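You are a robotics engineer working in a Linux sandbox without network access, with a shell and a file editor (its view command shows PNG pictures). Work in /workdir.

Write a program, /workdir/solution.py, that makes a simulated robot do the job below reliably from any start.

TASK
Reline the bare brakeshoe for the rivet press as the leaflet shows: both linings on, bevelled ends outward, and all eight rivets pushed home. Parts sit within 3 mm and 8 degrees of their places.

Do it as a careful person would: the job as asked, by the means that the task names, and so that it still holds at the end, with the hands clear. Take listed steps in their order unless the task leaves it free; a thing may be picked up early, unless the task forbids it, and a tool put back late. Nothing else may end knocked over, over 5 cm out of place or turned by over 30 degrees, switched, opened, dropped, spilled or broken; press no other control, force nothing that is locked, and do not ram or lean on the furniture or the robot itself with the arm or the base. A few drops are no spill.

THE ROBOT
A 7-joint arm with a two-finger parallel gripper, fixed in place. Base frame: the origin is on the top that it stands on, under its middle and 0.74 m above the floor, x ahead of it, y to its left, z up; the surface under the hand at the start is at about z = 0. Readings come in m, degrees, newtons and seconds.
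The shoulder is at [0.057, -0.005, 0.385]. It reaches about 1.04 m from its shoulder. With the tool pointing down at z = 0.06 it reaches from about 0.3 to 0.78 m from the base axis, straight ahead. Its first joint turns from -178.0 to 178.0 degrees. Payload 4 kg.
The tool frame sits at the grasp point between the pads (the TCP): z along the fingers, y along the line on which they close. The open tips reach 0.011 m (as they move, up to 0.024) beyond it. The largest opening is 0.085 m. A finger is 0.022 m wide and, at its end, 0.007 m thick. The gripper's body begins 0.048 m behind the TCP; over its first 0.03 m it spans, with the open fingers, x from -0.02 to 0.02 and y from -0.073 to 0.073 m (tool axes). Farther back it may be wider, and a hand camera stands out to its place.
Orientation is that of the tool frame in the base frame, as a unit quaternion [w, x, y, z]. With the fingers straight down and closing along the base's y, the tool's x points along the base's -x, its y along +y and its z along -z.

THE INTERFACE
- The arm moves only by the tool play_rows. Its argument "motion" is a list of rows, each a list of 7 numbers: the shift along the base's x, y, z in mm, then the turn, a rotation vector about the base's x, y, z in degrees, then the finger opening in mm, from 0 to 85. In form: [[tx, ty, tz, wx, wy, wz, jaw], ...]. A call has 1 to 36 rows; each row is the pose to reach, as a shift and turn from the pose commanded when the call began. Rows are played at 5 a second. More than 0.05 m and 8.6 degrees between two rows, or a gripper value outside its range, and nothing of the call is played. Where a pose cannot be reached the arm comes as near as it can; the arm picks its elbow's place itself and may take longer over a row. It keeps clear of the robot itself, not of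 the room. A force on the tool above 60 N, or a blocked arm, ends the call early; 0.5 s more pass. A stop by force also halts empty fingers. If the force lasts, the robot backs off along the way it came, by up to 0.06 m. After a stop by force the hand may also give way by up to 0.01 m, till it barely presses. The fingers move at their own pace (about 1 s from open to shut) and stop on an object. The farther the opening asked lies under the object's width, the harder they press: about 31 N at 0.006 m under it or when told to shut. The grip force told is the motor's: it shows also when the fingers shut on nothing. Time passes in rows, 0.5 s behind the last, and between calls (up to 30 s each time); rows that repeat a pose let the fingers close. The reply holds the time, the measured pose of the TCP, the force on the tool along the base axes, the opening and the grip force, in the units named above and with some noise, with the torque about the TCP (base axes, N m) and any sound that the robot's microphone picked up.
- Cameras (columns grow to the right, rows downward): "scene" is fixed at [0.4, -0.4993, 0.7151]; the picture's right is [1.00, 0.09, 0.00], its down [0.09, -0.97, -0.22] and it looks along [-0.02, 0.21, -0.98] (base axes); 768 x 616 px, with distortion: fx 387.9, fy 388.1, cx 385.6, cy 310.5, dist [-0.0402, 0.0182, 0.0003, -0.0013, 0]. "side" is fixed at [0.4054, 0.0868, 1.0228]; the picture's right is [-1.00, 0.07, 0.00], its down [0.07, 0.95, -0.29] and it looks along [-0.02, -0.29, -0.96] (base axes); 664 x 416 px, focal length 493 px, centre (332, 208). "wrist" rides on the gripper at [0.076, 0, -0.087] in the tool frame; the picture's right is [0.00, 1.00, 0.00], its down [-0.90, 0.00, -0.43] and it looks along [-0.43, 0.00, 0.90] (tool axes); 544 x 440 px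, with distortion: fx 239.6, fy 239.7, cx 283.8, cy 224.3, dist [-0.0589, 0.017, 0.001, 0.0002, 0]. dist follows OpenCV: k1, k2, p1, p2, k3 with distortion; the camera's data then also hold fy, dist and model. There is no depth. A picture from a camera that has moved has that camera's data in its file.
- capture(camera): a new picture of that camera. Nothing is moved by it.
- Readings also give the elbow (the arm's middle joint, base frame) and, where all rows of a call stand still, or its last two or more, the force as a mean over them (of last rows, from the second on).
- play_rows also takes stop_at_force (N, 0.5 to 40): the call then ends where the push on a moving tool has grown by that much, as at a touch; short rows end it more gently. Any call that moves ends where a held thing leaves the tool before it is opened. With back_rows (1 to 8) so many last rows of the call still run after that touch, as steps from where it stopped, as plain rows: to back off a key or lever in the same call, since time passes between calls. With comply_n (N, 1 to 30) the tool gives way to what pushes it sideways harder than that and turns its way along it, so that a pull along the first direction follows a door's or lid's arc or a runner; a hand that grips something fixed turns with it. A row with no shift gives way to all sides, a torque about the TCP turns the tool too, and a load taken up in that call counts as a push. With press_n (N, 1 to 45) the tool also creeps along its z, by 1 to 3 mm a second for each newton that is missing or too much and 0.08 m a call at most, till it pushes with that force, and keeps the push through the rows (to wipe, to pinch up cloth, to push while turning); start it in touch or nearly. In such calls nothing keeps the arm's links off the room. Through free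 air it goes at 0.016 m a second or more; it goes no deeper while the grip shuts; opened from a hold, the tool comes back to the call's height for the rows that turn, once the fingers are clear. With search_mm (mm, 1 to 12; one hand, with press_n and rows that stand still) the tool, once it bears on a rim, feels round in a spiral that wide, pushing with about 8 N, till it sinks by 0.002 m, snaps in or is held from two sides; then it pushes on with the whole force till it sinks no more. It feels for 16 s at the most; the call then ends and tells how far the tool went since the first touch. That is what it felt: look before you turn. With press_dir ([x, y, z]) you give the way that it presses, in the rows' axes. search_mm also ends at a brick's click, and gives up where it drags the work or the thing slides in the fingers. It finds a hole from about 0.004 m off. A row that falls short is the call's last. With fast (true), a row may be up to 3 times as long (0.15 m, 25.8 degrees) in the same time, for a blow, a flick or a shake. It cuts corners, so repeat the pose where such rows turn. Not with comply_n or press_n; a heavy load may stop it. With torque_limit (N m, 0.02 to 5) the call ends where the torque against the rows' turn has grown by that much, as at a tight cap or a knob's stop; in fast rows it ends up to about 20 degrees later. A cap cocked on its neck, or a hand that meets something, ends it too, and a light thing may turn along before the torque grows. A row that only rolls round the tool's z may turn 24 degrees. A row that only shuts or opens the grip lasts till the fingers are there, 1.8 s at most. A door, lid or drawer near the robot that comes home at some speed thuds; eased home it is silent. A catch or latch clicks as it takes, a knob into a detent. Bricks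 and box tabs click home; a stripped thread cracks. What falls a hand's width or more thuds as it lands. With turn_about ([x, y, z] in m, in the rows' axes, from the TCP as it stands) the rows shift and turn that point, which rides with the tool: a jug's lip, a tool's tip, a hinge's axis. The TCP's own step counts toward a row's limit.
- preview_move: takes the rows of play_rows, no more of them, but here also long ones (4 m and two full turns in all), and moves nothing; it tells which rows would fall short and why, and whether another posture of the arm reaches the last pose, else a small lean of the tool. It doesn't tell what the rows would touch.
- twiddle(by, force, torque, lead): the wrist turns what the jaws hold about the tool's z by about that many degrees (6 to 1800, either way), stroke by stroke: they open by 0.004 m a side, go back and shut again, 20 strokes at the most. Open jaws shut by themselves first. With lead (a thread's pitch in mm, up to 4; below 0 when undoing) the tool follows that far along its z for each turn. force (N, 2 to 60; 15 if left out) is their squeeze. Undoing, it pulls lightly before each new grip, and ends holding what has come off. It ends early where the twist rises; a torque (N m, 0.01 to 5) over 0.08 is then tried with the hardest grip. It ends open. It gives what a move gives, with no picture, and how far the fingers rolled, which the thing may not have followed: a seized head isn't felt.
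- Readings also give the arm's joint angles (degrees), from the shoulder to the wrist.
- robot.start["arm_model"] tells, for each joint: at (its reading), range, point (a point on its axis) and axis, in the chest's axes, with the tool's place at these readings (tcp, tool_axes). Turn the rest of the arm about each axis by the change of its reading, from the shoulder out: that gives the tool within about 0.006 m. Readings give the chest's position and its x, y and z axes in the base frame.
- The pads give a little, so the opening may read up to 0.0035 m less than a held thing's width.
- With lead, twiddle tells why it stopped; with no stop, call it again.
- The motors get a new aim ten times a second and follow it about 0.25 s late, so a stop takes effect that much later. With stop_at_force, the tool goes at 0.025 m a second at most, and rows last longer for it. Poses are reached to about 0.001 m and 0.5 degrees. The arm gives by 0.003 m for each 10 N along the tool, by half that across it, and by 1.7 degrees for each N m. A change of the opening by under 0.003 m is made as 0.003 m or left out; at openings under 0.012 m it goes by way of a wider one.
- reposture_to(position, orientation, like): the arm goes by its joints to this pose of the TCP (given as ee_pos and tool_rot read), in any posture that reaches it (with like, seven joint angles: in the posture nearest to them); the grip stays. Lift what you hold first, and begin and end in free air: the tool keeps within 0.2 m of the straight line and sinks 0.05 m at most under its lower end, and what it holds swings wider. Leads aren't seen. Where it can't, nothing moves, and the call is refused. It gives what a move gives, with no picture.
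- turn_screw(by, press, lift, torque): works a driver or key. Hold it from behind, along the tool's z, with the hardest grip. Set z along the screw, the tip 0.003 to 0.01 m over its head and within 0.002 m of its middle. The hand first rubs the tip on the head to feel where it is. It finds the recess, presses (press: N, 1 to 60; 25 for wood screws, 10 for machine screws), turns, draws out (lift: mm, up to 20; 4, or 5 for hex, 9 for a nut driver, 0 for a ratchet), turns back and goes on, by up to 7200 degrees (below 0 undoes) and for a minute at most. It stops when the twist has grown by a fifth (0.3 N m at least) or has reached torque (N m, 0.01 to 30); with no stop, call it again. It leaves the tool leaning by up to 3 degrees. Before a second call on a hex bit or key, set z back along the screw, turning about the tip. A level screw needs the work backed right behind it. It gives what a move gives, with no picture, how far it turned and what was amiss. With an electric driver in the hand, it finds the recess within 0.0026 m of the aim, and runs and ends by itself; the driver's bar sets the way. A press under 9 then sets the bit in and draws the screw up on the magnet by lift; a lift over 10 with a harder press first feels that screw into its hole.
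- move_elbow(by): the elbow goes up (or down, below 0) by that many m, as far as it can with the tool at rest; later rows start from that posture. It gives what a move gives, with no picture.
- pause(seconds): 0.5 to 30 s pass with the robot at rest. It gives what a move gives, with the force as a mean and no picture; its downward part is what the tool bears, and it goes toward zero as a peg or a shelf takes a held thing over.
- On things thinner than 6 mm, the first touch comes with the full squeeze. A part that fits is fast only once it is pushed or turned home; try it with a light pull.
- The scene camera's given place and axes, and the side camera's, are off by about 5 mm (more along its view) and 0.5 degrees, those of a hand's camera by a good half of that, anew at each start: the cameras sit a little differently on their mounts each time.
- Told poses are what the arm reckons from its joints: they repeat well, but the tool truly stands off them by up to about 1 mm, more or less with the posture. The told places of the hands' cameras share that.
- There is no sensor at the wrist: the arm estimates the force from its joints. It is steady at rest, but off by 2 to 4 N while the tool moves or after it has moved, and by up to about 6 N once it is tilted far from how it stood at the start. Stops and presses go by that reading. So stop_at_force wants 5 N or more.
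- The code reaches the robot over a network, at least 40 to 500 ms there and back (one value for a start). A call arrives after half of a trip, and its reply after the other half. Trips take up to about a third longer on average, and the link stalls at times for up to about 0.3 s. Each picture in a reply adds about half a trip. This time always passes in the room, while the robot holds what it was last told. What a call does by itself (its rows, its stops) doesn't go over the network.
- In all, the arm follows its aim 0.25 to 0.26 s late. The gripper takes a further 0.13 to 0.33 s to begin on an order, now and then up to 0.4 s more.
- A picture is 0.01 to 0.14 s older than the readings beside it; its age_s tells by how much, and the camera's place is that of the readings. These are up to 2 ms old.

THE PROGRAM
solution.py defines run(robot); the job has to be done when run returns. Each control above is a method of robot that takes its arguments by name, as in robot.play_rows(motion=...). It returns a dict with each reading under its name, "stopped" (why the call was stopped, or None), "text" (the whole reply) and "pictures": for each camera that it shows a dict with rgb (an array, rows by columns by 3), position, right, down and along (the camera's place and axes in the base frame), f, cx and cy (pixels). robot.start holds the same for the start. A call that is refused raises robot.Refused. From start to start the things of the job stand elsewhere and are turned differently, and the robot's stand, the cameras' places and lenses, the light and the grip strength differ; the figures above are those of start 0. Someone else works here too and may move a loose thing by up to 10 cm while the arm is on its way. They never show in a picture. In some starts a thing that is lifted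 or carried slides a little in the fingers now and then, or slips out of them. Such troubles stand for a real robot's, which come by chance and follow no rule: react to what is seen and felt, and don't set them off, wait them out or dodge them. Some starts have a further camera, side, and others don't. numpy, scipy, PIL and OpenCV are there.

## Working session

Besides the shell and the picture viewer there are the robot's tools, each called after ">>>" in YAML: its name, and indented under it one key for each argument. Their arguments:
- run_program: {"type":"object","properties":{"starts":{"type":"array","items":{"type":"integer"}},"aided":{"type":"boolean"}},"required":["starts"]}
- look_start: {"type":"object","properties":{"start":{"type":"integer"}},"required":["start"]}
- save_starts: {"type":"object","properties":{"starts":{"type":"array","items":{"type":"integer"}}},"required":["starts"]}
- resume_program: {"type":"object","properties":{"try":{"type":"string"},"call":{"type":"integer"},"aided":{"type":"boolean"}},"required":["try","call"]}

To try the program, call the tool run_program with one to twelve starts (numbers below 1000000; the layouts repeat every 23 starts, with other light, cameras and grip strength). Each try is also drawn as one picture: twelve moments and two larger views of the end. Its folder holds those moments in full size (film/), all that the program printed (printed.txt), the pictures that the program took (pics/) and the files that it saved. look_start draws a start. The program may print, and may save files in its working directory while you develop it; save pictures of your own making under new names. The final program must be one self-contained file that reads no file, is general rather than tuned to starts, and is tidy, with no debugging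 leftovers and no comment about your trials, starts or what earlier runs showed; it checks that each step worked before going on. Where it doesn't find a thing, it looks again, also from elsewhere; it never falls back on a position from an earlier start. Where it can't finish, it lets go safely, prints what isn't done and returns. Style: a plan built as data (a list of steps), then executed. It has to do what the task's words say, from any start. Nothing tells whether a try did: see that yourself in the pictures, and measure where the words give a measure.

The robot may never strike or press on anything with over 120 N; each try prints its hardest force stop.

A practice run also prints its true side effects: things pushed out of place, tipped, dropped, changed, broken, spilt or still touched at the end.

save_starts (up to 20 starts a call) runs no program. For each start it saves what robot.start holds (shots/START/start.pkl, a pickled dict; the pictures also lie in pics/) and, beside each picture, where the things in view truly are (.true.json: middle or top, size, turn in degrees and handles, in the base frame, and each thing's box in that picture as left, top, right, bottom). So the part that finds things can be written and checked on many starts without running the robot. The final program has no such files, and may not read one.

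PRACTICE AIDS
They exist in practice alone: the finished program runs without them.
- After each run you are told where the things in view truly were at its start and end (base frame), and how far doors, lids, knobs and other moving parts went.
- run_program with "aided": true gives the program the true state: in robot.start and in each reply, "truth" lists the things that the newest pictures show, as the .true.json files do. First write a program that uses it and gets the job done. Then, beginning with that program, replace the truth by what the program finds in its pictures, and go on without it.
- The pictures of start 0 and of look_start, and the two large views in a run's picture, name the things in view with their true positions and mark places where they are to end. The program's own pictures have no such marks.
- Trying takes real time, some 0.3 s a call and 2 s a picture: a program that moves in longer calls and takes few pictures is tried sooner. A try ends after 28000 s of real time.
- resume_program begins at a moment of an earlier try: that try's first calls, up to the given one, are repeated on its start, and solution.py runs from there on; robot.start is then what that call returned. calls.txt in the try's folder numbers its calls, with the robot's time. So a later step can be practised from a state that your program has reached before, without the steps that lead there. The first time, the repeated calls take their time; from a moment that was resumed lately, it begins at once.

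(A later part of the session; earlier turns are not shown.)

```bash
cd /workdir && cat src/60_bench.py
```

```text
# ---------------------------------------------------------------- the loose parts

@dataclass
class Grip:
    """How a part sits in the hand. A rough grip only serves to move it to where it can be taken well."""
    pose: np.ndarray
    width: float
    drawback: float
    rough: bool = False
    on_floor: bool = False

    @property
    def opening(self):
        return self.width + 11

    def tool(self, part_pose):
        return part_pose @ inv(self.pose)


def between_pads(width, lean, across, depth):
    """A pose in the tool's frame: leaning about the closing line, off the pads' middle, this far over their lower corner."""
    behind = (depth - (PAD_HALF - abs(across)) * sin(abs(lean))) / cos(lean)
    return shift(across, 0, tip_reach(width) - behind) @ turn(y=180 + lean)


def spun(pose):
    return [pose @ turn(z=spin) for spin in range(0, 360, 12)]


class Lining:
    name, width = "lining", 2 * HALF_WIDTH
    body = np.array([at(along_lining(*place)) for place in
                     cloud(np.linspace(-LINING_ARC, LINING_ARC, 17), np.linspace(-HALF_WIDTH, HALF_WIDTH, 8))])
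    hull = np.r_[body * (1.03, 1.08, 1), body * (1, 1.08, 1) - 10 * UP]

    def __init__(self, pose):
        self.pose = pose

    def alike(self):
        return [self.pose]

    def grips(self):
        """Across its width. In a good grip the pads end short of its inner face, so that they miss the shoe."""
        for lean, spin in itertools.product(range(-36, 37, 6), (0, 180)):
            for along in (0, -5, 5, -10, 10):
                pose = between_pads(self.width, lean, 0.18 * lean, 7.5) @ turn(z=spin) @ inv(along_lining(along))
                yield Grip(pose, self.width, abs(lean) / 15 + abs(along) / 6)
            for roll in (-10, 10):
                pose = between_pads(self.width, lean, 0.1 * lean, 13) @ turn(x=roll) @ turn(z=spin)
                yield Grip(pose, self.width, abs(lean) / 15 + 2, rough=True)

    def stops(self, spots):
        """Where it may be put down for a new grip."""
        return [Lining(spot @ shift(z=LINING_RISE) @ turn(z=yaw)) for spot in spots for yaw in (0, 180)]

    def refit(self, view, tint, guess):
        """Its pose by a picture from close by, and whether that shows it."""
        pose, support = fit_edges([view], LINING_EDGES, guess, (4, 4, 2, 2, 2, 3))
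        return pose, support > 0.55

    def refit_held(self, view, tint, guess):
        """The same in the fingers, where it may have slid or swung."""
        fits = []
        for slide, lean in itertools.product((0, -7, 7, -14, 14), (0, -8, 8, -16, 16, -24, 24)):
            start = guess @ turn(y=lean) @ shift(x=slide)
            fits.append(fit_edges([view], LINING_EDGES, start, (5, 1, 3, 2, 8, 1), (8, 6, 4, 3, 2, 1.5)))
            if fits[-1][1] > 0.78:
                break
        pose, support = max(fits, key=lambda fit: fit[1])
        return pose, support > 0.55


class Rivet:
    name, width, length = "rivet", 2 * HEAD_RADIUS, HEAD_HALF + SHANK_END
    body = hull = np.vstack(RIVET_HULLS)[::3]

    def __init__(self, pose):
        self.tilt = angle_between(axis(pose), UP)
        self.stands, self.lies = self.tilt < 45, 45 <= self.tilt < 135
        self.pose = shift(*at(pose)) @ turn(z=bearing(axis(pose))) @ turn(y=self.tilt) if self.lies else pose

    def alike(self):
        return [self.pose] if self.lies else spun(self.pose)

    def grips(self):
        """Across its head, best with the shank leaning into the camera's view; else from end to end or by the shank."""
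        if self.stands:
            for lean, drawback in ((22, 0), (16, 0.4), (28, 0.4), (34, 1), (40, 2), (8, 3), (0, 5)):
                yield Grip(between_pads(self.width, lean, min(0.25 * lean, 6), 5.5 + lean / 30), self.width, drawback)
        elif self.lies:
            for lean, spin in itertools.product((-45, -38, -30, -15, 0, 15, 30), (0, 180)):
                pose = between_pads(self.width, lean, 7 * np.sign(lean), HEAD_RADIUS - 0.5)
                yield Grip(turn(z=spin) @ pose @ turn(y=self.tilt), self.width, spin / 90, rough=True, on_floor=True)
                pose = between_pads(self.length, lean, 8 * np.sign(lean), HEAD_RADIUS - 0.5) @ turn(z=90) @ shift(x=10)
                yield Grip(turn(z=spin) @ pose @ turn(y=self.tilt), self.length, 3 + abs(lean) / 15, rough=True, on_floor=True)
        else:
            for lean in (-40, -25, 0, 25, 40):
                pose = between_pads(2 * SHANK_RADIUS, lean, 0, 9) @ turn(y=180) @ shift(z=13)
                yield Grip(pose, 2 * SHANK_RADIUS, 0, rough=True)

    def stops(self, spots):
        """Where it may be put down for a new grip: on its end if possible, else so that it comes to lie."""
        on_side = [lying(at(spot), bearing(spot[:3, 0]) + yaw) for spot in spots for yaw in (0, 180)]
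        if self.stands or self.lies:
            return [Rivet(pose) for pose in [standing(at(spot)) for spot in spots] + on_side]
        return [Rivet(pose) for pose in [pose @ turn(y=30) for pose in on_side] + [head_down(at(spot)) for spot in spots]]

    def refit(self, view, tint, guess):
        """Its pose by a picture from close by, and whether that shows it."""
        pose, _, support = fit_rivet([Brass(view, tint)], guess, (0.1, 4, 4, 10, 0.1, 0) if self.lies else (4, 4, 0.05, 0, 0, 0))
        return pose, support > 0.35

    def refit_held(self, view, tint, guess):
        """The same in the fingers, where it may have slid or swung. A swing can't be told from straight beside it."""
        maps = [Brass(view, tint, glints=False)]
        pose, _, support = fit_rivet(maps, guess, (3, 1, 0, 0.2, 5, 0))
        if angle_between(axis(pose), axis(guess)) < 6 or angle_between(axis(guess), at(view.camera) - at(guess)) > 66:
            pose, _, support = fit_rivet(maps, guess, (3, 1, 0, 0.2, 0, 0))
        return pose, support > 0.25


def same(part, other):
    return part.name == other.name and near(part.pose, other.pose, 0.9 * part.width)


def tip_corners(gap):
    return cloud((-PAD_HALF, PAD_HALF), (-gap / 2, gap / 2), (tip_reach(gap),))


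def protrusion(grip):
    """How far a held rivet's end stands out beyond the finger tips."""
    return SHANK_END + carry(inv(grip.pose), tip_corners(grip.width))[:, 2].min()


# ---------------------------------------------------------------- keeping clear

def hand_boxes(gap):
    """The hand as boxes in the tool's frame: low corner, high corner, the margin wanted round it."""
    tip, half = tip_reach(gap), gap / 2
    links = max(half + 31, 56)
    boxes = [(-20, -links, -62, 20, links, tip - 37, 4),
             (-20, -70, -100, 20, 70, -62, 5),
             (-42, -42, -200, 42, 42, -80, 10),
             (-70, -70, -400, 70, 70, -200, 20),
             (40, -22, -130, 103, 22, -76, 8),
             (-68, -25, -135, -35, 25, -85, 8),
             (0, -48, -178, 80, 48, -135, 10)]
    for thickness, low, high, margin in ((7.5, tip - 15, tip, 0), (14, tip - 38, tip - 15, 1)):
        boxes += [(-PAD_HALF, y, low, PAD_HALF, y + thickness, high, margin) for y in (half, -half - thickness)]
    return np.array(boxes)


def pedestal_points():
    """The plate that the robot stands on, its first link and the camera mast."""
    plate = cloud(np.linspace(-115, 115, 13), np.linspace(-115, 220, 19), (100,))
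    posts = [cylinder(radius, z, z + 30, 12) + (x, y, 0)
             for x, y, radius in ((SHOULDER[0], 0, 55), (-50, 160, 45)) for z in range(110, 440, 60)]
    return np.vstack([plate] + posts)


SHOE_HULLS = [carry(SHOE_AXIS, on_arc(*cloud((SHOE_RADIUS - 4, LINING_RADIUS + 2), (angle, angle + 12), (-29, 29)).T))
              for angle in range(-48, 48, 12)]


def fixture_points():
    """The lined shoe, the rivet holders and the board's rim, in the board's frame."""
    shoe = carry(SHOE_AXIS, on_arc(LINING_RADIUS, *cloud(np.linspace(-54, 54, 45), np.linspace(-22, 22, 5)).T))
    holders = [ring + circle_edge(RING_RADIUS, 12)[:, :3] for ring in RINGS]
    rim = [cloud(np.arange(-BOARD_X, BOARD_X, 5), BOARD_Y, (BOARD_TOP,)), cloud((-BOARD_X, BOARD_X), np.arange(*BOARD_Y, 5), (BOARD_TOP,))]
    return np.vstack([shoe] + holders + rim)


def floor_height(points):
    """The height of the table, board or cradle plate under points of the board's frame."""
    x, y = abs(points[..., 0]), points[..., 1]
    on_board = (x < BOARD_X) & (y > BOARD_Y[0]) & (y < BOARD_Y[1])
    return np.where((x < CRADLE_X) & (abs(y) < CRADLE_Y), CRADLE_TOP, BOARD_TOP * on_board)


def lifted(tool, height):
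    """The pose raised as steeply as it can be without moving along the closing line."""
    closing = tool[:3, 1]
    return shift(*unit(UP - closing * closing[2]) * height) @ tool


CUBE = cloud((0, 1), (0, 1), (0, 1))


@dataclass
class Move:
    """How to take a part, and where to put it down if it needs a new grip on its way."""
    cost: float
    part: object
    grip: Grip
    tool: np.ndarray
    stop: object = None


class Space:
    """The room that the hand has among the things on the bench, and the choice of poses in it."""

    def __init__(self, board, things, failed, heading):
        self.board, self.failed, self.heading = board, failed, heading
        self.things = np.vstack([np.empty((0, 3))] + things)
        self.points = np.vstack([pedestal_points(), carry(board, fixture_points()), self.things])

    def room(self, tool, boxes):
        """The room that each box has beyond its margin."""
        local = carry(inv(tool), self.points)
        local = local[(abs(local[:, :2]) < 140).all(1)].T
        low, high = boxes[:, :3], boxes[:, 3:6]
        beyond = np.maximum(low[..., None] - local, local - high[..., None])
        room = (np.sqrt((np.maximum(beyond, 0) ** 2).sum(1)) + np.minimum(beyond.max(1), 0)).min(1, initial=50)
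        corners = carry(inv(self.board) @ tool, low[:, None] + (high - low)[:, None] * CUBE)
        return np.minimum(room, (corners[..., 2] - floor_height(corners)).min(1) + FLOOR_DOUBT) - boxes[:, 6]

    def effort(self, tools):
        """What speaks against these poses: strain, lean, a long turn, and having failed there before."""
        failures = sum(near(tools[0], pose, 45, 22) for pose in self.failed)
        lean, twist = angle_between(axis(tools[0]), -UP), abs(winding(tools[0]) - self.heading)
        return max(map(strain, tools)) + lean / 40 + twist / 200 + 2 * failures

    def easiest(self, choices, gap):
        """The cost and the value of the best choice. Each is a drawback, the poses that it needs and a value."""
        boxes, best = hand_boxes(gap), (np.inf, None)
        costs = [drawback + self.effort(tools) for drawback, tools, _ in choices]
        for cost, (_, tools, value) in sorted(zip(costs, choices), key=lambda pair: pair[0]):
            if cost >= best[0]:
                break
            room = np.min([self.room(tool, boxes) for tool in tools], 0)
            cost += 2 * (ramp(-room, -12, 0) ** 2).sum()
            if room.min() > 0 and cost < best[0]:
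                best = cost, value
        return best

    def picks(self, part):
        """For each grip that the part can be taken with, the easiest way to do so."""
        moves = []
        for grip in part.grips():
            choices = [(grip.drawback, (tool, lifted(tool, STANDOFF)), tool) for tool in map(grip.tool, part.alike())]
            cost, tool = self.easiest(choices, grip.opening)
            if tool is not None:
                moves.append(Move(cost, part, grip, tool))
        return moves

    def placing(self, grip, targets):
        """The cost of bringing a held part to the easiest of these poses, and that pose."""
        return self.easiest([(0, (tool, lifted(tool, STANDOFF)), tool @ grip.pose) for tool in map(grip.tool, targets)], grip.opening)

    def free_spots(self, part):
        """Empty places on the board between the shoe and the leaflet."""
        spots = [self.board @ shift(x, 112, BOARD_TOP) for x in (0, -70, 70, -140, 140)]
        size = norm(part.body).max() + 20
        return [spot for spot in spots if norm((self.things - at(spot))[:, :2]).min(initial=size) >= min(size, 75)]

    def plan(self, part, goal, stops):
        """The first move on a part's way, with at most so many stops. The goal gives the end poses that suit a grip."""
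        picks = self.picks(part)

        def cheapest(targets):
            moves = [replace(pick, cost=pick.cost + self.placing(pick.grip, targets(pick.grip))[0]) for pick in picks]
            return min((move for move in moves if move.cost < np.inf), key=lambda move: move.cost, default=None)

        direct = cheapest(goal)
        if direct or not stops:
            return direct
        for stop in part.stops(self.free_spots(part)):
            first = cheapest(lambda grip: stop.alike())
            onward = first and self.plan(stop, goal, stops - 1)
            if onward:
                return replace(first, cost=first.cost + onward.cost + 5, stop=stop)
        return None

    def viewpoint(self, mount, target, distance, side, slant, heading=None):
        """A pose from which the wrist camera sees a point, as nearly as may be from this bearing and slant."""
        wished = turn(z=side) @ turn(y=slant)
        for stray in (0, 12, 25, 40):
            choices = []
            for way, spin, pitch in itertools.product(range(0, 360, 60 if stray else 360), range(0, 360, 20), (0, 10, 20)):
                back = axis(wished @ turn(z=way) @ turn(y=stray))
                tool = turn(z=spin) @ POINT_DOWN
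                tool = turn(*swing(axis(tool @ mount @ turn(x=pitch)), -back)) @ tool
                tool = shift(*(target + back * distance - at(tool @ mount))) @ tool
                astray = 0 if heading is None else abs(wrap(spin - heading))
                choices.append((astray / 20 + abs(pitch - 10) / 40, (tool, shift(z=-15) @ tool), tool))
            tool = self.easiest(choices, WIDE_OPEN)[1]
            if tool is not None:
                return tool
        return None
```

```bash
cd /workdir && cat src/70_job.py
```

```text
# ---------------------------------------------------------------- the job

LEFT, RIGHT = -1, 1
SIDE_NAMES = {LEFT: "left", RIGHT: "right"}

# A sight is a point of the board's frame, the camera's distance, bearing and slant from it, and maybe the hand's heading.
SHOE_SIGHTS = [((-40, 0, 80), 200, 180, 20, 180), ((0, 0, 80), 190, 90, 20, 90),
               ((30, 0, 80), 200, 45, 15, 30), ((0, 0, 80), 200, -90, 5, 90)]
SEARCH_AREAS = np.r_[cloud((-290, 0, 290), (-140, 110)), cloud((-470, 470), (-120, 110))]
AREA_HALF = 190

# Where a rivet's end is tried, one after the other, round the place at which its hole is seen.
FEELS = [(0, 0), (-1.4, 0), (1.4, 0), (0, 1.3), (0, -1.3), (-2.8, 0), (2.8, 0),
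         (-1.5, 1.3), (-1.5, -1.3), (1.5, 1.3), (1.5, -1.3), (-4.2, 0)]


def area_sights(x, y):
    side = 1 if x > 0 else -1
    return [((x - 15 * side, y - 110, 20), 240, 90 + 30 * side, 15), ((x, y + 40, 20), 230, 90, 10),
            ((x, y + 40, 20), 230, 90 + 90 * side, 30), ((x, y + 20, 20), 230, -90 - 30 * side, 25)]


def lining_sights(side):
    return [(at(lining_seat(side)) * (0.8, 1, 1), 190, way * (90 - 20 * side), 22) for way in (1, -1)]


def misfit(lining, side):
    """How far the bores of a lining (in the board's frame) stand beside the shoe's holes, and how far over them."""
    offsets = np.array([at(inv(lining_seat(side) @ bore) @ lining @ bore) for bore in BORES])
    return norm(offsets[:, :2]).max(), abs(offsets[:, 2]).max()


class Job:
    def __init__(self, robot):
        self.arm = Arm(robot)
        self.home = self.goal = self.arm.tool
        self.board = self.tint = None
        self.held = self.grip = None
        self.clutter, self.loose, self.failed = [], [], []
        self.bench_views = []
        self.laid = {}
        self.done = set()

    # Getting about

    def space(self, without=None):
        things = [carry(part.pose, part.body) for part in self.loose if part is not without]
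        return Space(self.board, self.clutter + things, self.failed, self.arm.heading())

    def on_board(self, pose):
        return at(inv(self.board) @ pose)

    def free_path(self, goal):
        """The lowest route to a pose that keeps the hand and its load clear."""
        space, boxes = self.space(), hand_boxes(max(self.arm.gap, self.arm.jaw))
        if self.held:
            load = carry(self.grip.pose, self.held.body)
            boxes = np.vstack([boxes, np.r_[load.min(0), load.max(0), 9]])
        wanted = np.minimum(np.minimum(space.room(self.arm.aim, boxes), space.room(goal, boxes)) - 3, 15)
        for level in range(110, 351, 30):
            path = self.arm.route(goal, level)
            if all((space.room(tool, boxes) >= wanted).all() for tool in path):
                break
        return path

    def travel(self, goal):
        self.goal, path = goal, self.free_path(goal)
        if self.arm.twisted() and not near(self.arm.aim, goal, 60, 45) or not self.arm.can_follow(path):
            if not self.arm.follow(self.free_path(aloft(self.arm.aim))) and self.arm.stopped:
                raise Setback(self.arm.stopped)
            self.arm.unwind(aloft(goal))
            path = self.free_path(goal)
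        self.arm.go(path)

    def see(self, sights):
        """Pictures from those of the sights to which the camera can be brought."""
        views, yaw = [], bearing(self.board[:3, 0])
        self.arm.jaw = WIDE_OPEN
        for point, distance, side, slant, *heading in sights:
            tool = self.space().viewpoint(self.arm.mount, carry(self.board, point), distance, yaw + side, slant, *np.add(heading, yaw))
            if tool is not None:
                self.travel(tool)
                views.append(self.arm.look())
        return views

    # Finding things

    def bare(self, views):
        """The pictures without what covers the shoe."""
        hulls = [carry(self.board @ pose, Lining.hull) for pose in self.laid.values()]
        if self.held:
            hulls.append(carry(self.arm.tool @ self.grip.pose, self.held.hull))
        return [view.without(hulls) for view in views]

    def brass(self, views):
        return [Brass(view, self.tint) for view in views]

    def note_clutter(self, views):
        self.bench_views = (self.bench_views + views)[-16:]
        leaflet = leaflet_points(self.bench_views, self.board, self.tint)
        self.clutter = [leaflet if len(leaflet) else self.clutter[0], cloth_points(self.bench_views, self.board)]

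    def find_shoe(self):
        """Finds the shoe roughly in all cameras, then finely from close by."""
        if self.board is not None:
            self.travel(self.home)
        for aside in (0, 25, -25):
            self.arm.move(turn(z=aside) @ self.home, 40)
            overview = [self.arm.look(name) for name in self.arm.cameras]
            for self.board in shoe_guesses(overview, (300, 0), 750, 8):
                wide_leaflet = on_leaflet(np.arange(-BOARD_X, BOARD_X + 1, 20), np.arange(0, 320, 20))
                self.clutter = [carry(self.board @ shift(y=BOARD_Y[1]), wide_leaflet)]
                views = self.see([((0, 0, 60), 300, 90, 3)])
                for guess in shoe_guesses(views, at(self.board), 270, 3)[:1]:
                    self.board = fit_edges(views, SHOE_EDGES, guess, (20, 20, 4, 0.5, 0.5, 5))[0]
                    views += self.see(SHOE_SIGHTS)
                    board, mount, support = calibrate(views, self.board, self.arm.mount)
                    if support > 0.6 - 0.15 * len(self.laid):
                        self.board, self.arm.mount, self.tint = board, mount, board_tint(views, board)
                        self.note_clutter(views)
                        self.clutter.append(cloth_points(views + overview, board))
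                        return
                self.travel(self.home)
        raise Setback("the shoe is nowhere to be seen")

    def survey(self, centre):
        """Finds the loose parts round a place of the board's frame."""
        def inside(part, margin):
            return abs(self.on_board(part.pose)[:2] - centre).max() < AREA_HALF + margin

        def seated(pose):
            radius = norm(at(inv(self.board @ SHOE_AXIS) @ pose))
            return abs(radius - LINING_RADIUS) < 6 and any(near(pose, self.board @ laid, 80) for laid in self.laid.values())

        views = self.see(area_sights(*centre))
        if len(views) < 2:
            return
        linings = [Lining(pose) for pose in find_linings(views) if not seated(pose)]
        maps = self.brass(view.without(SHOE_HULLS) for view in views)
        found = linings + [Rivet(pose) for pose in find_rivets(maps, self.board, centre, AREA_HALF)]
        self.loose = found + [part for part in self.loose if not inside(part, -30) and not any(same(part, new) for new in found)]
        self.note_clutter(views)

    def find_parts(self, side):
        self.survey((295 * side, 60))

    def check_side(self, side):
        """Looks at one half of the shoe, and notes whether its lining and each of its rivets are in place."""
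        views = self.see(lining_sights(side))
        if not views:
            raise Setback("the camera can't be brought over the shoe")
        pose, support, _ = fit_lining(views, self.board @ lining_seat(side))
        covered = [view.without([carry(pose, Lining.hull)] * int(support > 0.55)) for view in views]
        board = self.confirm_shoe(covered)
        beside, over = misfit(inv(board) @ pose, side)
        riveted = any(Step(Job.insert_rivet, side, bore) in self.done for bore in range(len(BORES)))
        self.loose = [part for part in self.loose if support < 0.55 or not same(part, Lining(pose))]
        if support > 0.55 and beside < (2.8 if riveted else 1.8) and over < 4:
            self.laid[side] = inv(self.board) @ pose
            self.done.add(Step(Job.lay_lining, side))
            self.check_bores(side, range(len(BORES)), views)
        else:
            self.laid.pop(side, None)
            self.loose += [Lining(pose)] if support > 0.55 else []
            self.done -= {step for step in PLAN if step.side == side and step.action is not Job.find_parts}

    def check_bores(self, side, bores, views):
        maps = self.brass(views)
        for bore in bores:
            share = brass_in_bore(maps, self.mouth(side, bore))
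            if share is not None and share > 0.4:
                self.done.add(Step(Job.insert_rivet, side, bore))
            elif share is not None:
                self.done -= {Step(Job.insert_rivet, side, bore), Step(Job.push_rivet, side, bore)}

    def confirm_shoe(self, views):
        """The board's pose as these pictures show it."""
        board, support = fit_edges(self.bare(views), SHOE_EDGES, self.board, (3, 3, 0.1, 0.02, 0.02, 0.5), (4, 3, 2, 1.5))
        if support < 0.25:
            raise Setback("the shoe is not where it was")
        return board

    def confirm_lining(self, side, view):
        """Takes the pose of a lining on the shoe anew from a picture."""
        pose, support = fit_edges([view], LINING_EDGES, self.board @ self.laid[side], (3, 3, 1.5, 0.5, 0.5, 1), (5, 4, 3, 2, 1.5))
        if support < 0.5 or misfit(inv(self.board) @ pose, side)[0] > 3.5:
            raise Setback("the lining is not where it was")
        self.laid[side] = inv(self.board) @ pose

    def mouth(self, side, bore):
        return self.board @ self.laid[side] @ BORES[bore]

    # Handling

    def choose(self, kind, side, goal):
        """The easiest move with a part of this kind: one on the shoe, else one from this side. Searches if need be."""
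        def rank(part):
            x, _, z = self.on_board(part.pose)
            return z < 60, x * side < -CRADLE_X

        last_place = self.on_board(self.failed[-1])[:2] if self.failed else (295 * side, 60)
        for area in [None, *sorted(SEARCH_AREAS, key=lambda area: norm(area - last_place))]:
            if area is not None:
                self.survey(area)
            parts = [part for part in self.loose if isinstance(part, kind)]
            for _, group in itertools.groupby(sorted(parts, key=rank), rank):
                moves = [self.space(part).plan(part, goal, 3) for part in group]
                if any(moves):
                    return min(filter(None, moves), key=lambda move: move.cost)
        raise Setback(f"no {kind.name} is within reach")

    def check_load(self):
        if abs(self.arm.gap - self.grip.width) > 3.5:
            raise Setback(f"the {self.held.name} is not in the fingers as it should be")

    def pick_up(self, move):
        arm, part, grip = self.arm, move.part, move.grip
        arm.jaw = grip.opening
        self.travel(lifted(move.tool, STANDOFF))
        pose, found = part.refit(arm.look(), self.tint, move.tool @ grip.pose)
        if not found:
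            raise Setback(f"the {part.name} is not where it was")
        tool = grip.tool(pose)
        arm.move(lifted(tool, 18))
        arm.touch(lifted(tool, -4 if grip.on_floor else 0), 6 if grip.on_floor else 8)
        if not near(arm.aim, tool, 4.5 if grip.on_floor else 2.5):
            raise Setback(f"the fingers met something beside the {part.name}")
        if arm.stopped:
            arm.move(lifted(arm.aim, 0.6))
        arm.grip(max(grip.width - 12, 0))
        self.loose.remove(part)
        self.held, self.grip = part, replace(grip)
        arm.move(lifted(arm.aim, STANDOFF))
        self.check_load()

    def inspect_load(self):
        """Looks at how the held part sits in the fingers. Gives the picture."""
        self.check_load()
        view = self.arm.look()
        heads = [carry(self.mouth(step.side, step.bore), cylinder(BORE_RADIUS + 1.5, -1, 0))
                 for step in self.done if step.action is Job.insert_rivet]
        pose, found = self.held.refit_held(view.without(heads * isinstance(self.held, Rivet)), self.tint, view.tool @ self.grip.pose)
        if not found:
            raise Setback(f"the {self.held.name} has shifted in the fingers")
        self.grip.pose = inv(view.tool) @ pose
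        return view

    def bring(self, goal, height):
        """Carries the held part to this height over the easiest of its goal's poses. Gives that pose and a picture."""
        for _ in range(3):
            target = self.space().placing(self.grip, goal(self.grip))[1]
            if target is None:
                break
            hover = target @ shift(z=height)
            if near(self.arm.aim, self.grip.tool(hover), 20, 25):
                self.arm.move(self.grip.tool(hover))
            else:
                self.travel(self.grip.tool(hover))
            view = self.inspect_load()
            if near(view.tool @ self.grip.pose, hover, 8, 6):
                return target, view
        raise Setback(f"the {self.held.name} can't be placed as it is held")

    def let_go(self, direction=UP):
        self.arm.grip(min(max(self.grip.opening, self.arm.gap + 8), WIDE_OPEN))
        self.held = self.grip = None
        self.arm.move(shift(*direction * STANDOFF) @ self.arm.aim)

    def lower(self, tool, direction=UP):
        """Sets the held part down at about this pose of the tool, by touch."""
        self.arm.move(shift(*direction * 9) @ tool)
        self.arm.touch(shift(*direction * -8) @ tool)
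        self.let_go(direction)

    def put_down(self, stop):
        """Puts the held part on the board, and looks at how it has come to rest."""
        if isinstance(stop, Rivet) and not stop.stands:
            target = self.space().placing(self.grip, stop.alike())[1]
            self.travel(lifted(self.grip.tool(target), STANDOFF))
        else:
            target = self.bring(lambda grip: stop.alike(), STANDOFF)[0]
        self.lower(self.grip.tool(target))
        self.survey(self.on_board(stop.pose)[:2] - (0, 30))

    def fetch(self, kind, side, goal):
        """Gets a part into the hand with a grip that suits the goal."""
        for _ in range(6):
            move = self.choose(kind, side, goal)
            self.pick_up(move)
            if move.stop is None:
                return
            self.put_down(move.stop)
        raise Setback(f"no good grip on a {kind.name} was found")

    # Assembling

    def lay_lining(self, side):
        def goal(grip):
            return [] if grip.rough else [board @ lining_seat(side)]

        board = self.board
        self.fetch(Lining, side, goal)
        beside = [self.grip.tool(board @ shift(y=y, z=55) @ lining_seat(side)) for y in (-85, 85)]
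        lookout = self.space().easiest([(norm(at(tool) - at(self.arm.aim)) / 200, [tool], tool) for tool in beside], WIDE_OPEN)[1]
        if lookout is not None:
            self.travel(lookout)
            board = self.confirm_shoe([self.inspect_load()])
        seat = self.bring(goal, 16)[0]
        self.lower(self.grip.tool(seat), axis(seat))
        self.check_side(side)
        if side not in self.laid:
            raise Setback("the lining does not lie on its holes")

    def insert_rivet(self, side, bore):
        def goal(grip):
            suits = protrusion(grip) > 10.5 and not grip.rough
            return spun(self.mouth(side, bore) @ shift(z=SHANK_END - 10)) if suits else []

        arm = self.arm
        self.fetch(Rivet, side, goal)
        for feel in FEELS:
            target, view = self.bring(goal, 24)
            in_bore = inv(self.mouth(side, bore)) @ target
            self.confirm_lining(side, view.without([carry(view.tool @ self.grip.pose, Rivet.hull)]))
            to_hole = at(inv(self.laid[side] @ BORES[bore]) @ lining_seat(side) @ BORES[bore])[:2]
            entry = self.mouth(side, bore) @ shift(*to_hole / 2) @ in_bore @ shift(*feel, 10)
            arm.move(self.grip.tool(entry @ shift(z=5)))
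            left = arm.touch(self.grip.tool(entry @ shift(z=1.5 - protrusion(self.grip))))
            self.check_load()
            if left < 2.5:
                return self.let_go(axis(entry))
            arm.move(self.grip.tool(entry @ shift(z=5)))
        raise Setback("the rivet does not find its hole")

    def push_rivet(self, side, bore):
        """Pushes on the head with shut fingers till they bear on the lining."""
        arm, mouth = self.arm, self.mouth(side, bore)
        tips = [(abs(lean) / 8, between_pads(0, lean, 6 * np.sign(lean), 5 * sin(abs(lean)))) for lean in range(-30, 31, 10)]
        choices = [(drawback, [pose @ shift(z=height) @ inv(tip) for height in (6, STANDOFF)], pose @ inv(tip))
                   for drawback, tip in tips for pose in spun(mouth)]
        tool = self.space().easiest([(drawback + abs(winding(tool) - arm.heading()) / 120, needs, tool)
                                     for drawback, needs, tool in choices], 0)[1]
        if tool is None:
            raise Setback("the rivet's head is out of reach")
        over = shift(*axis(mouth) * STANDOFF) @ tool
        arm.jaw = 0
        self.travel(over)
        for force in (12, 20, 28):
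            arm.touch(shift(*axis(mouth) * -12) @ tool, force)
            height = carry(inv(mouth) @ arm.tool, tip_corners(0))[:, 2].min()
            arm.move(over)
            if height < 2:
                break
        arm.grip(60)
        view = arm.look()
        self.confirm_lining(side, view)
        self.check_bores(side, [bore], [view])
        if height >= 2 or Step(Job.insert_rivet, side, bore) not in self.done:
            raise Setback("the rivet is not home")

    # Setbacks

    def free_hand(self):
        """Backs off, and puts what is still in the fingers down on the board."""
        arm = self.arm
        if self.held and arm.gap < arm.jaw + 2:
            self.held = self.grip = None
        arm.follow(straight(arm.aim, within_reach(lifted(arm.aim, STANDOFF)), 10))
        if self.held:
            space = self.space()
            spots = space.free_spots(self.held) or [self.board @ shift(y=112, z=BOARD_TOP)]
            stops = [pose for stop in self.held.stops(spots) for pose in stop.alike()]
            target = space.placing(self.grip, stops)[1]
            tool = tool_pose(at(spots[0]) + 35 * UP, (0, 0, 0), bearing(spots[0][:3, 0])) if target is None else self.grip.tool(target)
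            self.travel(shift(z=40) @ tool)
            arm.touch(shift(z=-15) @ tool)
            self.let_go()

    def recover(self):
        """Frees the hand, and looks again at all that a setback may have changed."""
        places = [self.arm.tool]
        self.failed.append(self.goal)
        self.free_hand()
        if Step(Job.find_shoe) not in self.done:
            return
        if not near(self.arm.tool, places[0], 80):
            places.append(self.arm.tool)
        for place in places:
            self.survey(np.minimum(self.on_board(place)[:2], (np.inf, 80)))
        self.done.discard(Step(Job.find_shoe))
        for side in (LEFT, RIGHT):
            if norm((self.on_board(places[0]) - at(lining_seat(side)))[:2]) < 130:
                self.check_side(side)
        self.done.add(Step(Job.find_shoe))

    def withdraw(self):
        self.free_hand()
        if self.board is not None:
            self.travel(self.home)


@dataclass(frozen=True)
class Step:
    action: object
    side: int = None
    bore: int = None

    def perform(self, job):
        self.action(job, *(value for value in (self.side, self.bore) if value is not None))

    def __str__(self):
        words = [self.action.__name__.replace("_", " "), self.bore is not None and str(self.bore + 1), SIDE_NAMES.get(self.side)]
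        return " ".join(filter(None, words))


def make_plan():
    steps = [Step(Job.find_shoe), Step(Job.find_parts, RIGHT), Step(Job.find_parts, LEFT)]
    for side in (LEFT, RIGHT):
        steps.append(Step(Job.lay_lining, side))
        steps += [Step(action, side, bore) for bore in range(len(BORES)) for action in (Job.insert_rivet, Job.push_rivet)]
    return steps + [Step(Job.check_side, RIGHT), Step(Job.check_side, LEFT)]


PLAN = make_plan()
TRIES = 5


def run(robot):
    job, tries, troubled = Job(robot), Counter(), False
    while (todo := [step for step in PLAN if step not in job.done]) and tries[todo[0]] < TRIES:
        step = todo[0]
        try:
            if troubled:
                troubled = False
                job.recover()
            else:
                step.perform(job)
                job.done.add(step)
        except (Setback, robot.Refused) as setback:
            print(f"{step}: {setback}")
            tries[step] += 1
            troubled = True
    job.withdraw()
    print("Not done: " + ", ".join(map(str, todo)) if todo else "The shoe is relined.")
```

```bash
cd /workdir && cat src/20_view.py src/30_shoe.py
```

```text
# ---------------------------------------------------------------- pictures

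class View:
    """A picture with its camera's lens and pose; for the wrist camera also the hand's state."""

    def __init__(self, picture, tool=None, gap=None, mount=None):
        self.rgb = np.asarray(picture["rgb"], np.float32)
        self.focus = np.array([picture["f"], picture.get("fy", picture["f"])])
        self.centre = np.array([picture["cx"], picture["cy"]]) - 0.5
        self.dist = np.array(picture.get("dist", np.zeros(5)), float)
        self.tool, self.gap = tool, gap
        self.camera = told_camera(picture)
        self.open = np.zeros(self.rgb.shape[:2], np.float32)
        self.open[3:-3, 3:-3] = 1
        if tool is not None:
            self.seat(mount)

    def seat(self, mount):
        """Places the camera on the hand, and blanks what the gripper hides."""
        self.camera = self.tool @ mount
        self.open[3:-3, 3:-3] = 1
        self.open = self.without(carry(self.tool, hull) for hull in finger_hulls(self.gap)).open

    def without(self, hulls):
        """The picture with these convex things blanked."""
        view = copy.copy(self)
        view.open = self.open.copy()
        for hull in hulls:
            cv2.fillConvexPoly(view.open, cv2.convexHull(np.round(self.project(hull)).astype(np.int32)), 0)
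        return view

    def project(self, points, camera=None):
        camera = self.camera if camera is None else camera
        local = (points - at(camera)) @ camera[:3, :3]
        depth = np.maximum(local[..., 2], 1)
        x, y = np.clip(local[..., 0] / depth, -9, 9), np.clip(local[..., 1] / depth, -9, 9)
        r2 = np.minimum(x * x + y * y, 4)
        k1, k2, p1, p2, k3 = self.dist
        gain = 1 + r2 * (k1 + r2 * (k2 + r2 * k3))
        bent = (x * gain + 2 * p1 * x * y + p2 * (r2 + 2 * x * x), y * gain + p1 * (r2 + 2 * y * y) + 2 * p2 * x * y)
        return np.stack(bent, -1) * self.focus + self.centre

    def rays(self, pixels):
        """The slopes of the pixels' rays in the camera's frame."""
        return cv2.undistortPoints(((pixels - self.centre) / self.focus)[:, None], np.eye(3), self.dist)[:, 0]

    def read(self, layer, points):
        """A layer's values at these points, and whether the picture shows them."""
        pixels = self.project(points)
        return sample(layer, pixels), sample(self.open, pixels) > 0.99

    def blueness(self):
        red, _, blue = cv2.split(cv2.GaussianBlur(self.rgb, (0, 0), 1))
        return (blue - red) / (blue + red + 10)

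    def tints(self):
        """For each pixel its yellowness, its redness and its brightness."""
        red, green, blue = cv2.split(np.log(cv2.GaussianBlur(self.rgb, (0, 0), 0.8) + 8))
        return np.dstack([green - blue, red - green, green])

    def lightness(self):
        return np.log(self.rgb.mean(2) + 10)


def told_camera(picture):
    pose = shift(*np.array(picture["position"]) * 1000)
    left, _, right = np.linalg.svd(np.c_[picture["right"], picture["down"], picture["along"]])
    pose[:3, :3] = left @ right
    return pose


def finger_hulls(gap):
    """Corners of the convex pieces of the gripper that the wrist camera sees."""
    tip, half = tip_reach(gap), gap / 2
    hulls = [cloud((-22, 22), (-75, 75), (-75, -46))]
    for side in (-1, 1):
        pieces = (cloud((-11.5, 11.5), (half - 0.3, half + 8.5), (tip - 40, tip + 1)),
                  cloud((-9, 9), (half, half + 16), (tip - 40, tip - 3)),
                  np.r_[cloud((-16, 16), (half, half + 22), (tip - 50, tip - 35)),
                        cloud((-21, 21), (4, 75), (-70, -60)),
                        cloud((-16, 16), (half + 36,), (tip - 42,))])
        hulls += [piece * (1, side, 1) for piece in pieces]
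    return hulls


def sample(layer, pixels):
    if layer.ndim == 3:
        return np.stack([sample(layer[..., k], pixels) for k in range(layer.shape[2])], -1)
    return ndimage.map_coordinates(layer, [pixels[..., 1], pixels[..., 0]], order=1, mode="nearest")


def vote(views, layers, points):
    """The mean of the layers at these points over the pictures that show them, and the number of those."""
    values, seen = np.array([view.read(layer, points) for view, layer in zip(views, layers)]).swapaxes(0, 1)
    return (values * seen).sum(0) / np.maximum(seen.sum(0), 1), seen.sum(0)


def ramp(value, low, high):
    return np.clip((value - low) / (high - low), 0, 1)


def disc(width):
    return cv2.getStructuringElement(cv2.MORPH_ELLIPSE, (width, width))


def prominence(layer, width):
    """How far spots that are narrower than this stand out from all round them."""
    ground = cv2.erode(layer, disc(width))
    for _ in range(2 * width):
        ground = np.minimum(cv2.dilate(ground, np.ones((3, 3))), layer)
    return layer - ground


def specks(layer, width):
    """The layer without its patches that are longer than this."""
    _, labels, stats, _ = cv2.connectedComponentsWithStats((layer > 0.15).astype(np.uint8))
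    return layer * (stats[:, 2:4].max(1) <= width)[labels]


def peaks(score, spacing, least):
    """The cells of the local maxima of a map, best first."""
    cells = np.argwhere((score == ndimage.maximum_filter(score, spacing)) & (score > least))
    return sorted(map(tuple, cells), key=lambda cell: -score[cell])


# ---------------------------------------------------------------- edge models
# A model is an array with one row for each edge point: its place, its tangent, the normal of
# its face, and how squarely (a cosine) that face has to be seen for the edge to count.

def edge(points, tangents, normals, facing):
    points, tangents, normals = np.broadcast_arrays(points, tangents, normals)
    return np.c_[points, tangents, normals, np.full(len(points), facing)]


def line_edge(a, b, count, normal, facing=0.3):
    a, b = np.array(a, float), np.array(b, float)
    return edge(np.linspace(a, b, count + 2)[1:-1], unit(b - a), normal, facing)


def arc_edge(radius, first, last, y, count):
    angles = np.linspace(first, last, count)
    return edge(on_arc(radius, angles, y), on_arc(1, angles + 90, 0), on_arc(1, angles, 0), 0.35)


def circle_edge(radius, count, facing=0.45):
    angles = np.arange(count) * 360 / count
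    spokes = np.c_[cos(angles), sin(angles), 0 * angles]
    return edge(spokes * radius, np.cross(UP, spokes), UP, facing)


def posed(pose, model):
    rotation = pose[:3, :3].T
    return np.c_[carry(pose, model[:, :3]), model[:, 3:6] @ rotation, model[:, 6:9] @ rotation, model[:, 9]]


def cradle_model():
    edges = []
    for a in (-1, 1):
        edges.append(line_edge((a * CRADLE_X, -CRADLE_Y, CRADLE_TOP), (a * CRADLE_X, CRADLE_Y, CRADLE_TOP), 16, UP))
        edges += [line_edge((a * CRADLE_X, b, CRADLE_TOP), (a * 100, b, CRADLE_TOP), 9, UP) for b in (-CRADLE_Y, CRADLE_Y)]
    return np.vstack(edges)


def shoe_model():
    edges = [posed(SHOE_AXIS, arc_edge(SHOE_RADIUS, -42, 42, y, 50)) for y in (-HALF_WIDTH, HALF_WIDTH)]
    for side, bore in itertools.product((-1, 1), BORES):
        edges.append(posed(lining_seat(side) @ bore @ shift(z=SHOE_RADIUS - LINING_RADIUS), circle_edge(HOLE_RADIUS, 14)))
    return np.vstack(edges + [cradle_model()])


def lining_model():
    slope = on_arc(1, LINING_ARC + 18, 0)
    ends = [(LINING_RADIUS, -LINING_ARC, on_arc(1, -LINING_ARC, 0)), (BEVEL_RADIUS, LINING_ARC + 0.3, slope)]
    edges = [line_edge(on_arc(radius, angle, -HALF_WIDTH), on_arc(radius, angle, HALF_WIDTH), 20, normal, 0.15)
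             for radius, angle, normal in ends]
    for y in (-HALF_WIDTH, HALF_WIDTH):
        edges.append(arc_edge(LINING_RADIUS, 1 - LINING_ARC, BEVEL_START - 0.5, y, 30))
        edges.append(line_edge(on_arc(LINING_RADIUS, BEVEL_START, y), on_arc(BEVEL_RADIUS, LINING_ARC, y), 6, slope, 0.15))
    outline = posed(shift(z=-LINING_RADIUS), np.vstack(edges))
    return np.vstack([outline] + [posed(bore, circle_edge(BORE_RADIUS, 18, 0.4)) for bore in BORES])


def pad_model(gap):
    """The pale side faces of the two finger pads, in the tool's frame."""
    tip, edges = tip_reach(gap), []
    for side in (-1, 1):
        inner, outer = side * (gap / 2 + 1.3), side * (gap / 2 + 6.7)
        edges += [line_edge((PAD_HALF, y, tip), (PAD_HALF, y, tip - PAD_LENGTH), 14, (1, 0, 0)) for y in (inner, outer)]
        edges.append(line_edge((PAD_HALF, inner, tip - PAD_LENGTH), (PAD_HALF, outer, tip - PAD_LENGTH), 8, (1, 0, 0)))
    return np.vstack(edges)


SHOE_EDGES, LINING_EDGES = shoe_model(), lining_model()


@dataclass
class Match:
    """Where a picture shows edges near those of a model."""
    rows: np.ndarray
    pixels: np.ndarray
    across: np.ndarray
    expected: int

    def misses(self, view, points, camera=None):
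        return ((view.project(points[self.rows], camera) - self.pixels) * self.across).sum(1)


def match_edges(view, model, reach):
    """Looks for a colour step within reach (pixels) of each visible point of a posed model."""
    pixels = view.project(model[:, :3])
    faces = (unit(at(view.camera) - model[:, :3]) * model[:, 6:9]).sum(1) > model[:, 9]
    rows = np.flatnonzero(faces & (sample(view.open, pixels) > 0.99))
    pixels = pixels[rows]
    along = unit(view.project(model[rows, :3] + 0.3 * model[rows, 3:6]) - pixels)
    across = along[:, ::-1] * (-1, 1)
    offsets = np.arange(-reach - 1.5, reach + 1.6, 0.5)
    line = pixels[:, None] + across[:, None] * offsets[:, None]
    colours = sum(sample(view.rgb, line + k * along[:, None]) for k in (-0.6, 0.6)) / 2
    steps = norm(colours[:, 4:] - colours[:, :-4])
    offsets, before, step, after = offsets[3:-3], steps[:, :-2], steps[:, 1:-1], steps[:, 2:]
    crest = (step >= before) & (step > after) & (step > 7) & (sample(view.open, line[:, 3:-3]) > 0.99)
    best = (crest * step * np.exp(-0.5 * (offsets / reach) ** 2)).argmax(1)
    pick = np.arange(len(rows)), best
    offset = offsets[best] + 0.25 * (before - after)[pick] / np.minimum((before - 2 * step + after)[pick], -1e-6)
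    found = crest[pick]
    return Match(rows[found], (pixels + across * offset[:, None])[found], across[found], len(rows))


def settle(misses, change, slack, tolerance):
    """A few robust Gauss-Newton steps; slack is how far each unknown may stray from zero."""
    slack = np.maximum(np.array(slack, float), 1e-4)
    error = misses(change)
    slopes = np.stack([(misses(change + step) - error) / 0.01 for step in np.eye(len(change)) * 0.01], 1)
    step = np.zeros(len(change))
    for _ in range(6):
        weighted = slopes.T / (1 + ((error + slopes @ step) / tolerance) ** 2)
        step = -np.linalg.solve(weighted @ slopes + np.diag(slack ** -2), weighted @ error + change / slack ** 2)
    return change + step


def fit_edges(views, model, guess, slack, reaches=(6, 4, 3, 2, 1.5)):
    """Fits a model's pose to pictures. Gives the pose and the share of its edges that they confirm."""
    change = np.zeros(6)

    def misses(trial):
        points = carry(nudge(guess, trial), model[:, :3])
        return np.concatenate([match.misses(view, points) for view, match in zip(views, matches)])

    for reach in reaches:
        matches = [match_edges(view, posed(nudge(guess, change), model), reach) for view in views]
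        change = settle(misses, change, slack, reach / 4)
    expected = max(sum(match.expected for match in matches), len(model) / 3)
    return nudge(guess, change), np.exp(-0.5 * (misses(change) / 0.7) ** 2).sum() / expected


# ---------------------------------------------------------------- finding the shoe

def pattern_mean(maps, points, yaw, cell):
    """For each cell, the mean over a turned pattern of points round it; there is a map for each height."""
    offsets = np.round(carry(turn(z=yaw), points)[:, :2] / cell).astype(int)
    return sum(np.roll(maps[z], -offset, (0, 1)) for offset, z in zip(offsets, points[:, 2])) / len(points)


def shoe_guesses(views, centre, span, cell):
    """Likely board poses, best first: a dark arch on a blue plate with wood all round."""
    rim = np.r_[cloud(np.linspace(-135, 135, 8), (-38, 38), (CRADLE_TOP,)), cloud((-141, 141), (-25, 0, 25), (CRADLE_TOP,))]
    around = np.r_[cloud(np.linspace(-140, 140, 6), (-62, 62), (BOARD_TOP,)), cloud((-168, 168), (-35, 0, 35), (BOARD_TOP,))]
    arch = np.round(carry(SHOE_AXIS, on_arc(SHOE_RADIUS, *cloud((-36, -22, -7, 7, 22, 36), (-19, 19)).T)))
    steps = np.arange(-span, span + 1, cell)
    floor = grid(centre[0] + steps, centre[1] + steps, (0,))[:, :, 0]
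    yaws = np.arange(0, 180, 3)
    scores = np.zeros((len(yaws),) + floor.shape[:2], np.float32)
    for view in views:
        blueness, lightness = view.blueness(), view.lightness()
        wood = ramp(-blueness, 0.03, 0.13)
        dark = ramp(np.average(lightness, weights=wood + 1e-6) - lightness, 0, 0.4) * ramp(-blueness, -0.15, -0.05)
        patterns = []
        for layer, points in ((ramp(blueness, 0.05, 0.18), rim), (wood, around), (dark, arch)):
            patterns.append(({z: np.prod(view.read(layer, floor + z * UP), 0) for z in set(points[:, 2])}, points))
        for score, yaw in zip(scores, yaws):
            blue_rim, wood_around, dark_arch = (pattern_mean(maps, points, yaw, cell) for maps, points in patterns)
            score += blue_rim * wood_around ** 3 * dark_arch
    guesses = []
    for cell_index in peaks(scores.max(0), round(150 / cell), 0.05)[:3]:
        board = shift(*floor[cell_index]) @ turn(z=yaws[scores.argmax(0)[cell_index]])
        guesses.append(board if at(inv(board))[1] < 0 else board @ turn(z=180))
    return guesses


def calibrate(views, board, mount):
    """Fits the board's pose and the wrist camera's seat on the hand to the bare shoe and the finger pads."""
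    slack = [20, 20, 2, 0, 0, 5] + [3, 3, 5, 0.4, 0.4, 0.4]
    pads = [posed(view.tool, pad_model(view.gap)) for view in views]
    change = np.zeros(12)
    for view in views:
        view.seat(mount)

    def models(trial):
        shoe = posed(nudge(board, trial[:6]), SHOE_EDGES)
        return [np.vstack([shoe, pad]) if reach < 4 else shoe for pad in pads]

    def misses(trial):
        return np.concatenate([match.misses(view, model[:, :3], view.tool @ nudge(mount, trial[6:]))
                               for view, model, match in zip(views, models(trial), matches)])

    for reach in (12, 10, 8, 6, 4, 3, 3, 2, 1.5, 1.5):
        matches = [match_edges(view, model, reach) for view, model in zip(views, models(change))]
        change = settle(misses, change, slack, reach / 4)
        for view in views:
            view.seat(nudge(mount, change[6:]))
    support = (abs(misses(change)) < 1).sum() / max(1, sum(match.expected for match in matches))
    return nudge(board, change[:6]), nudge(mount, change[6:]), support


def board_tint(views, board):
    """The colour of the board behind the shoe."""
    wood = carry(board, cloud(np.arange(-200, 200, 8), np.arange(70, 170, 8), (BOARD_TOP,)))
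    return np.median(np.vstack([tints[seen] for tints, seen in (view.read(view.tints(), wood) for view in views)]), 0)
```

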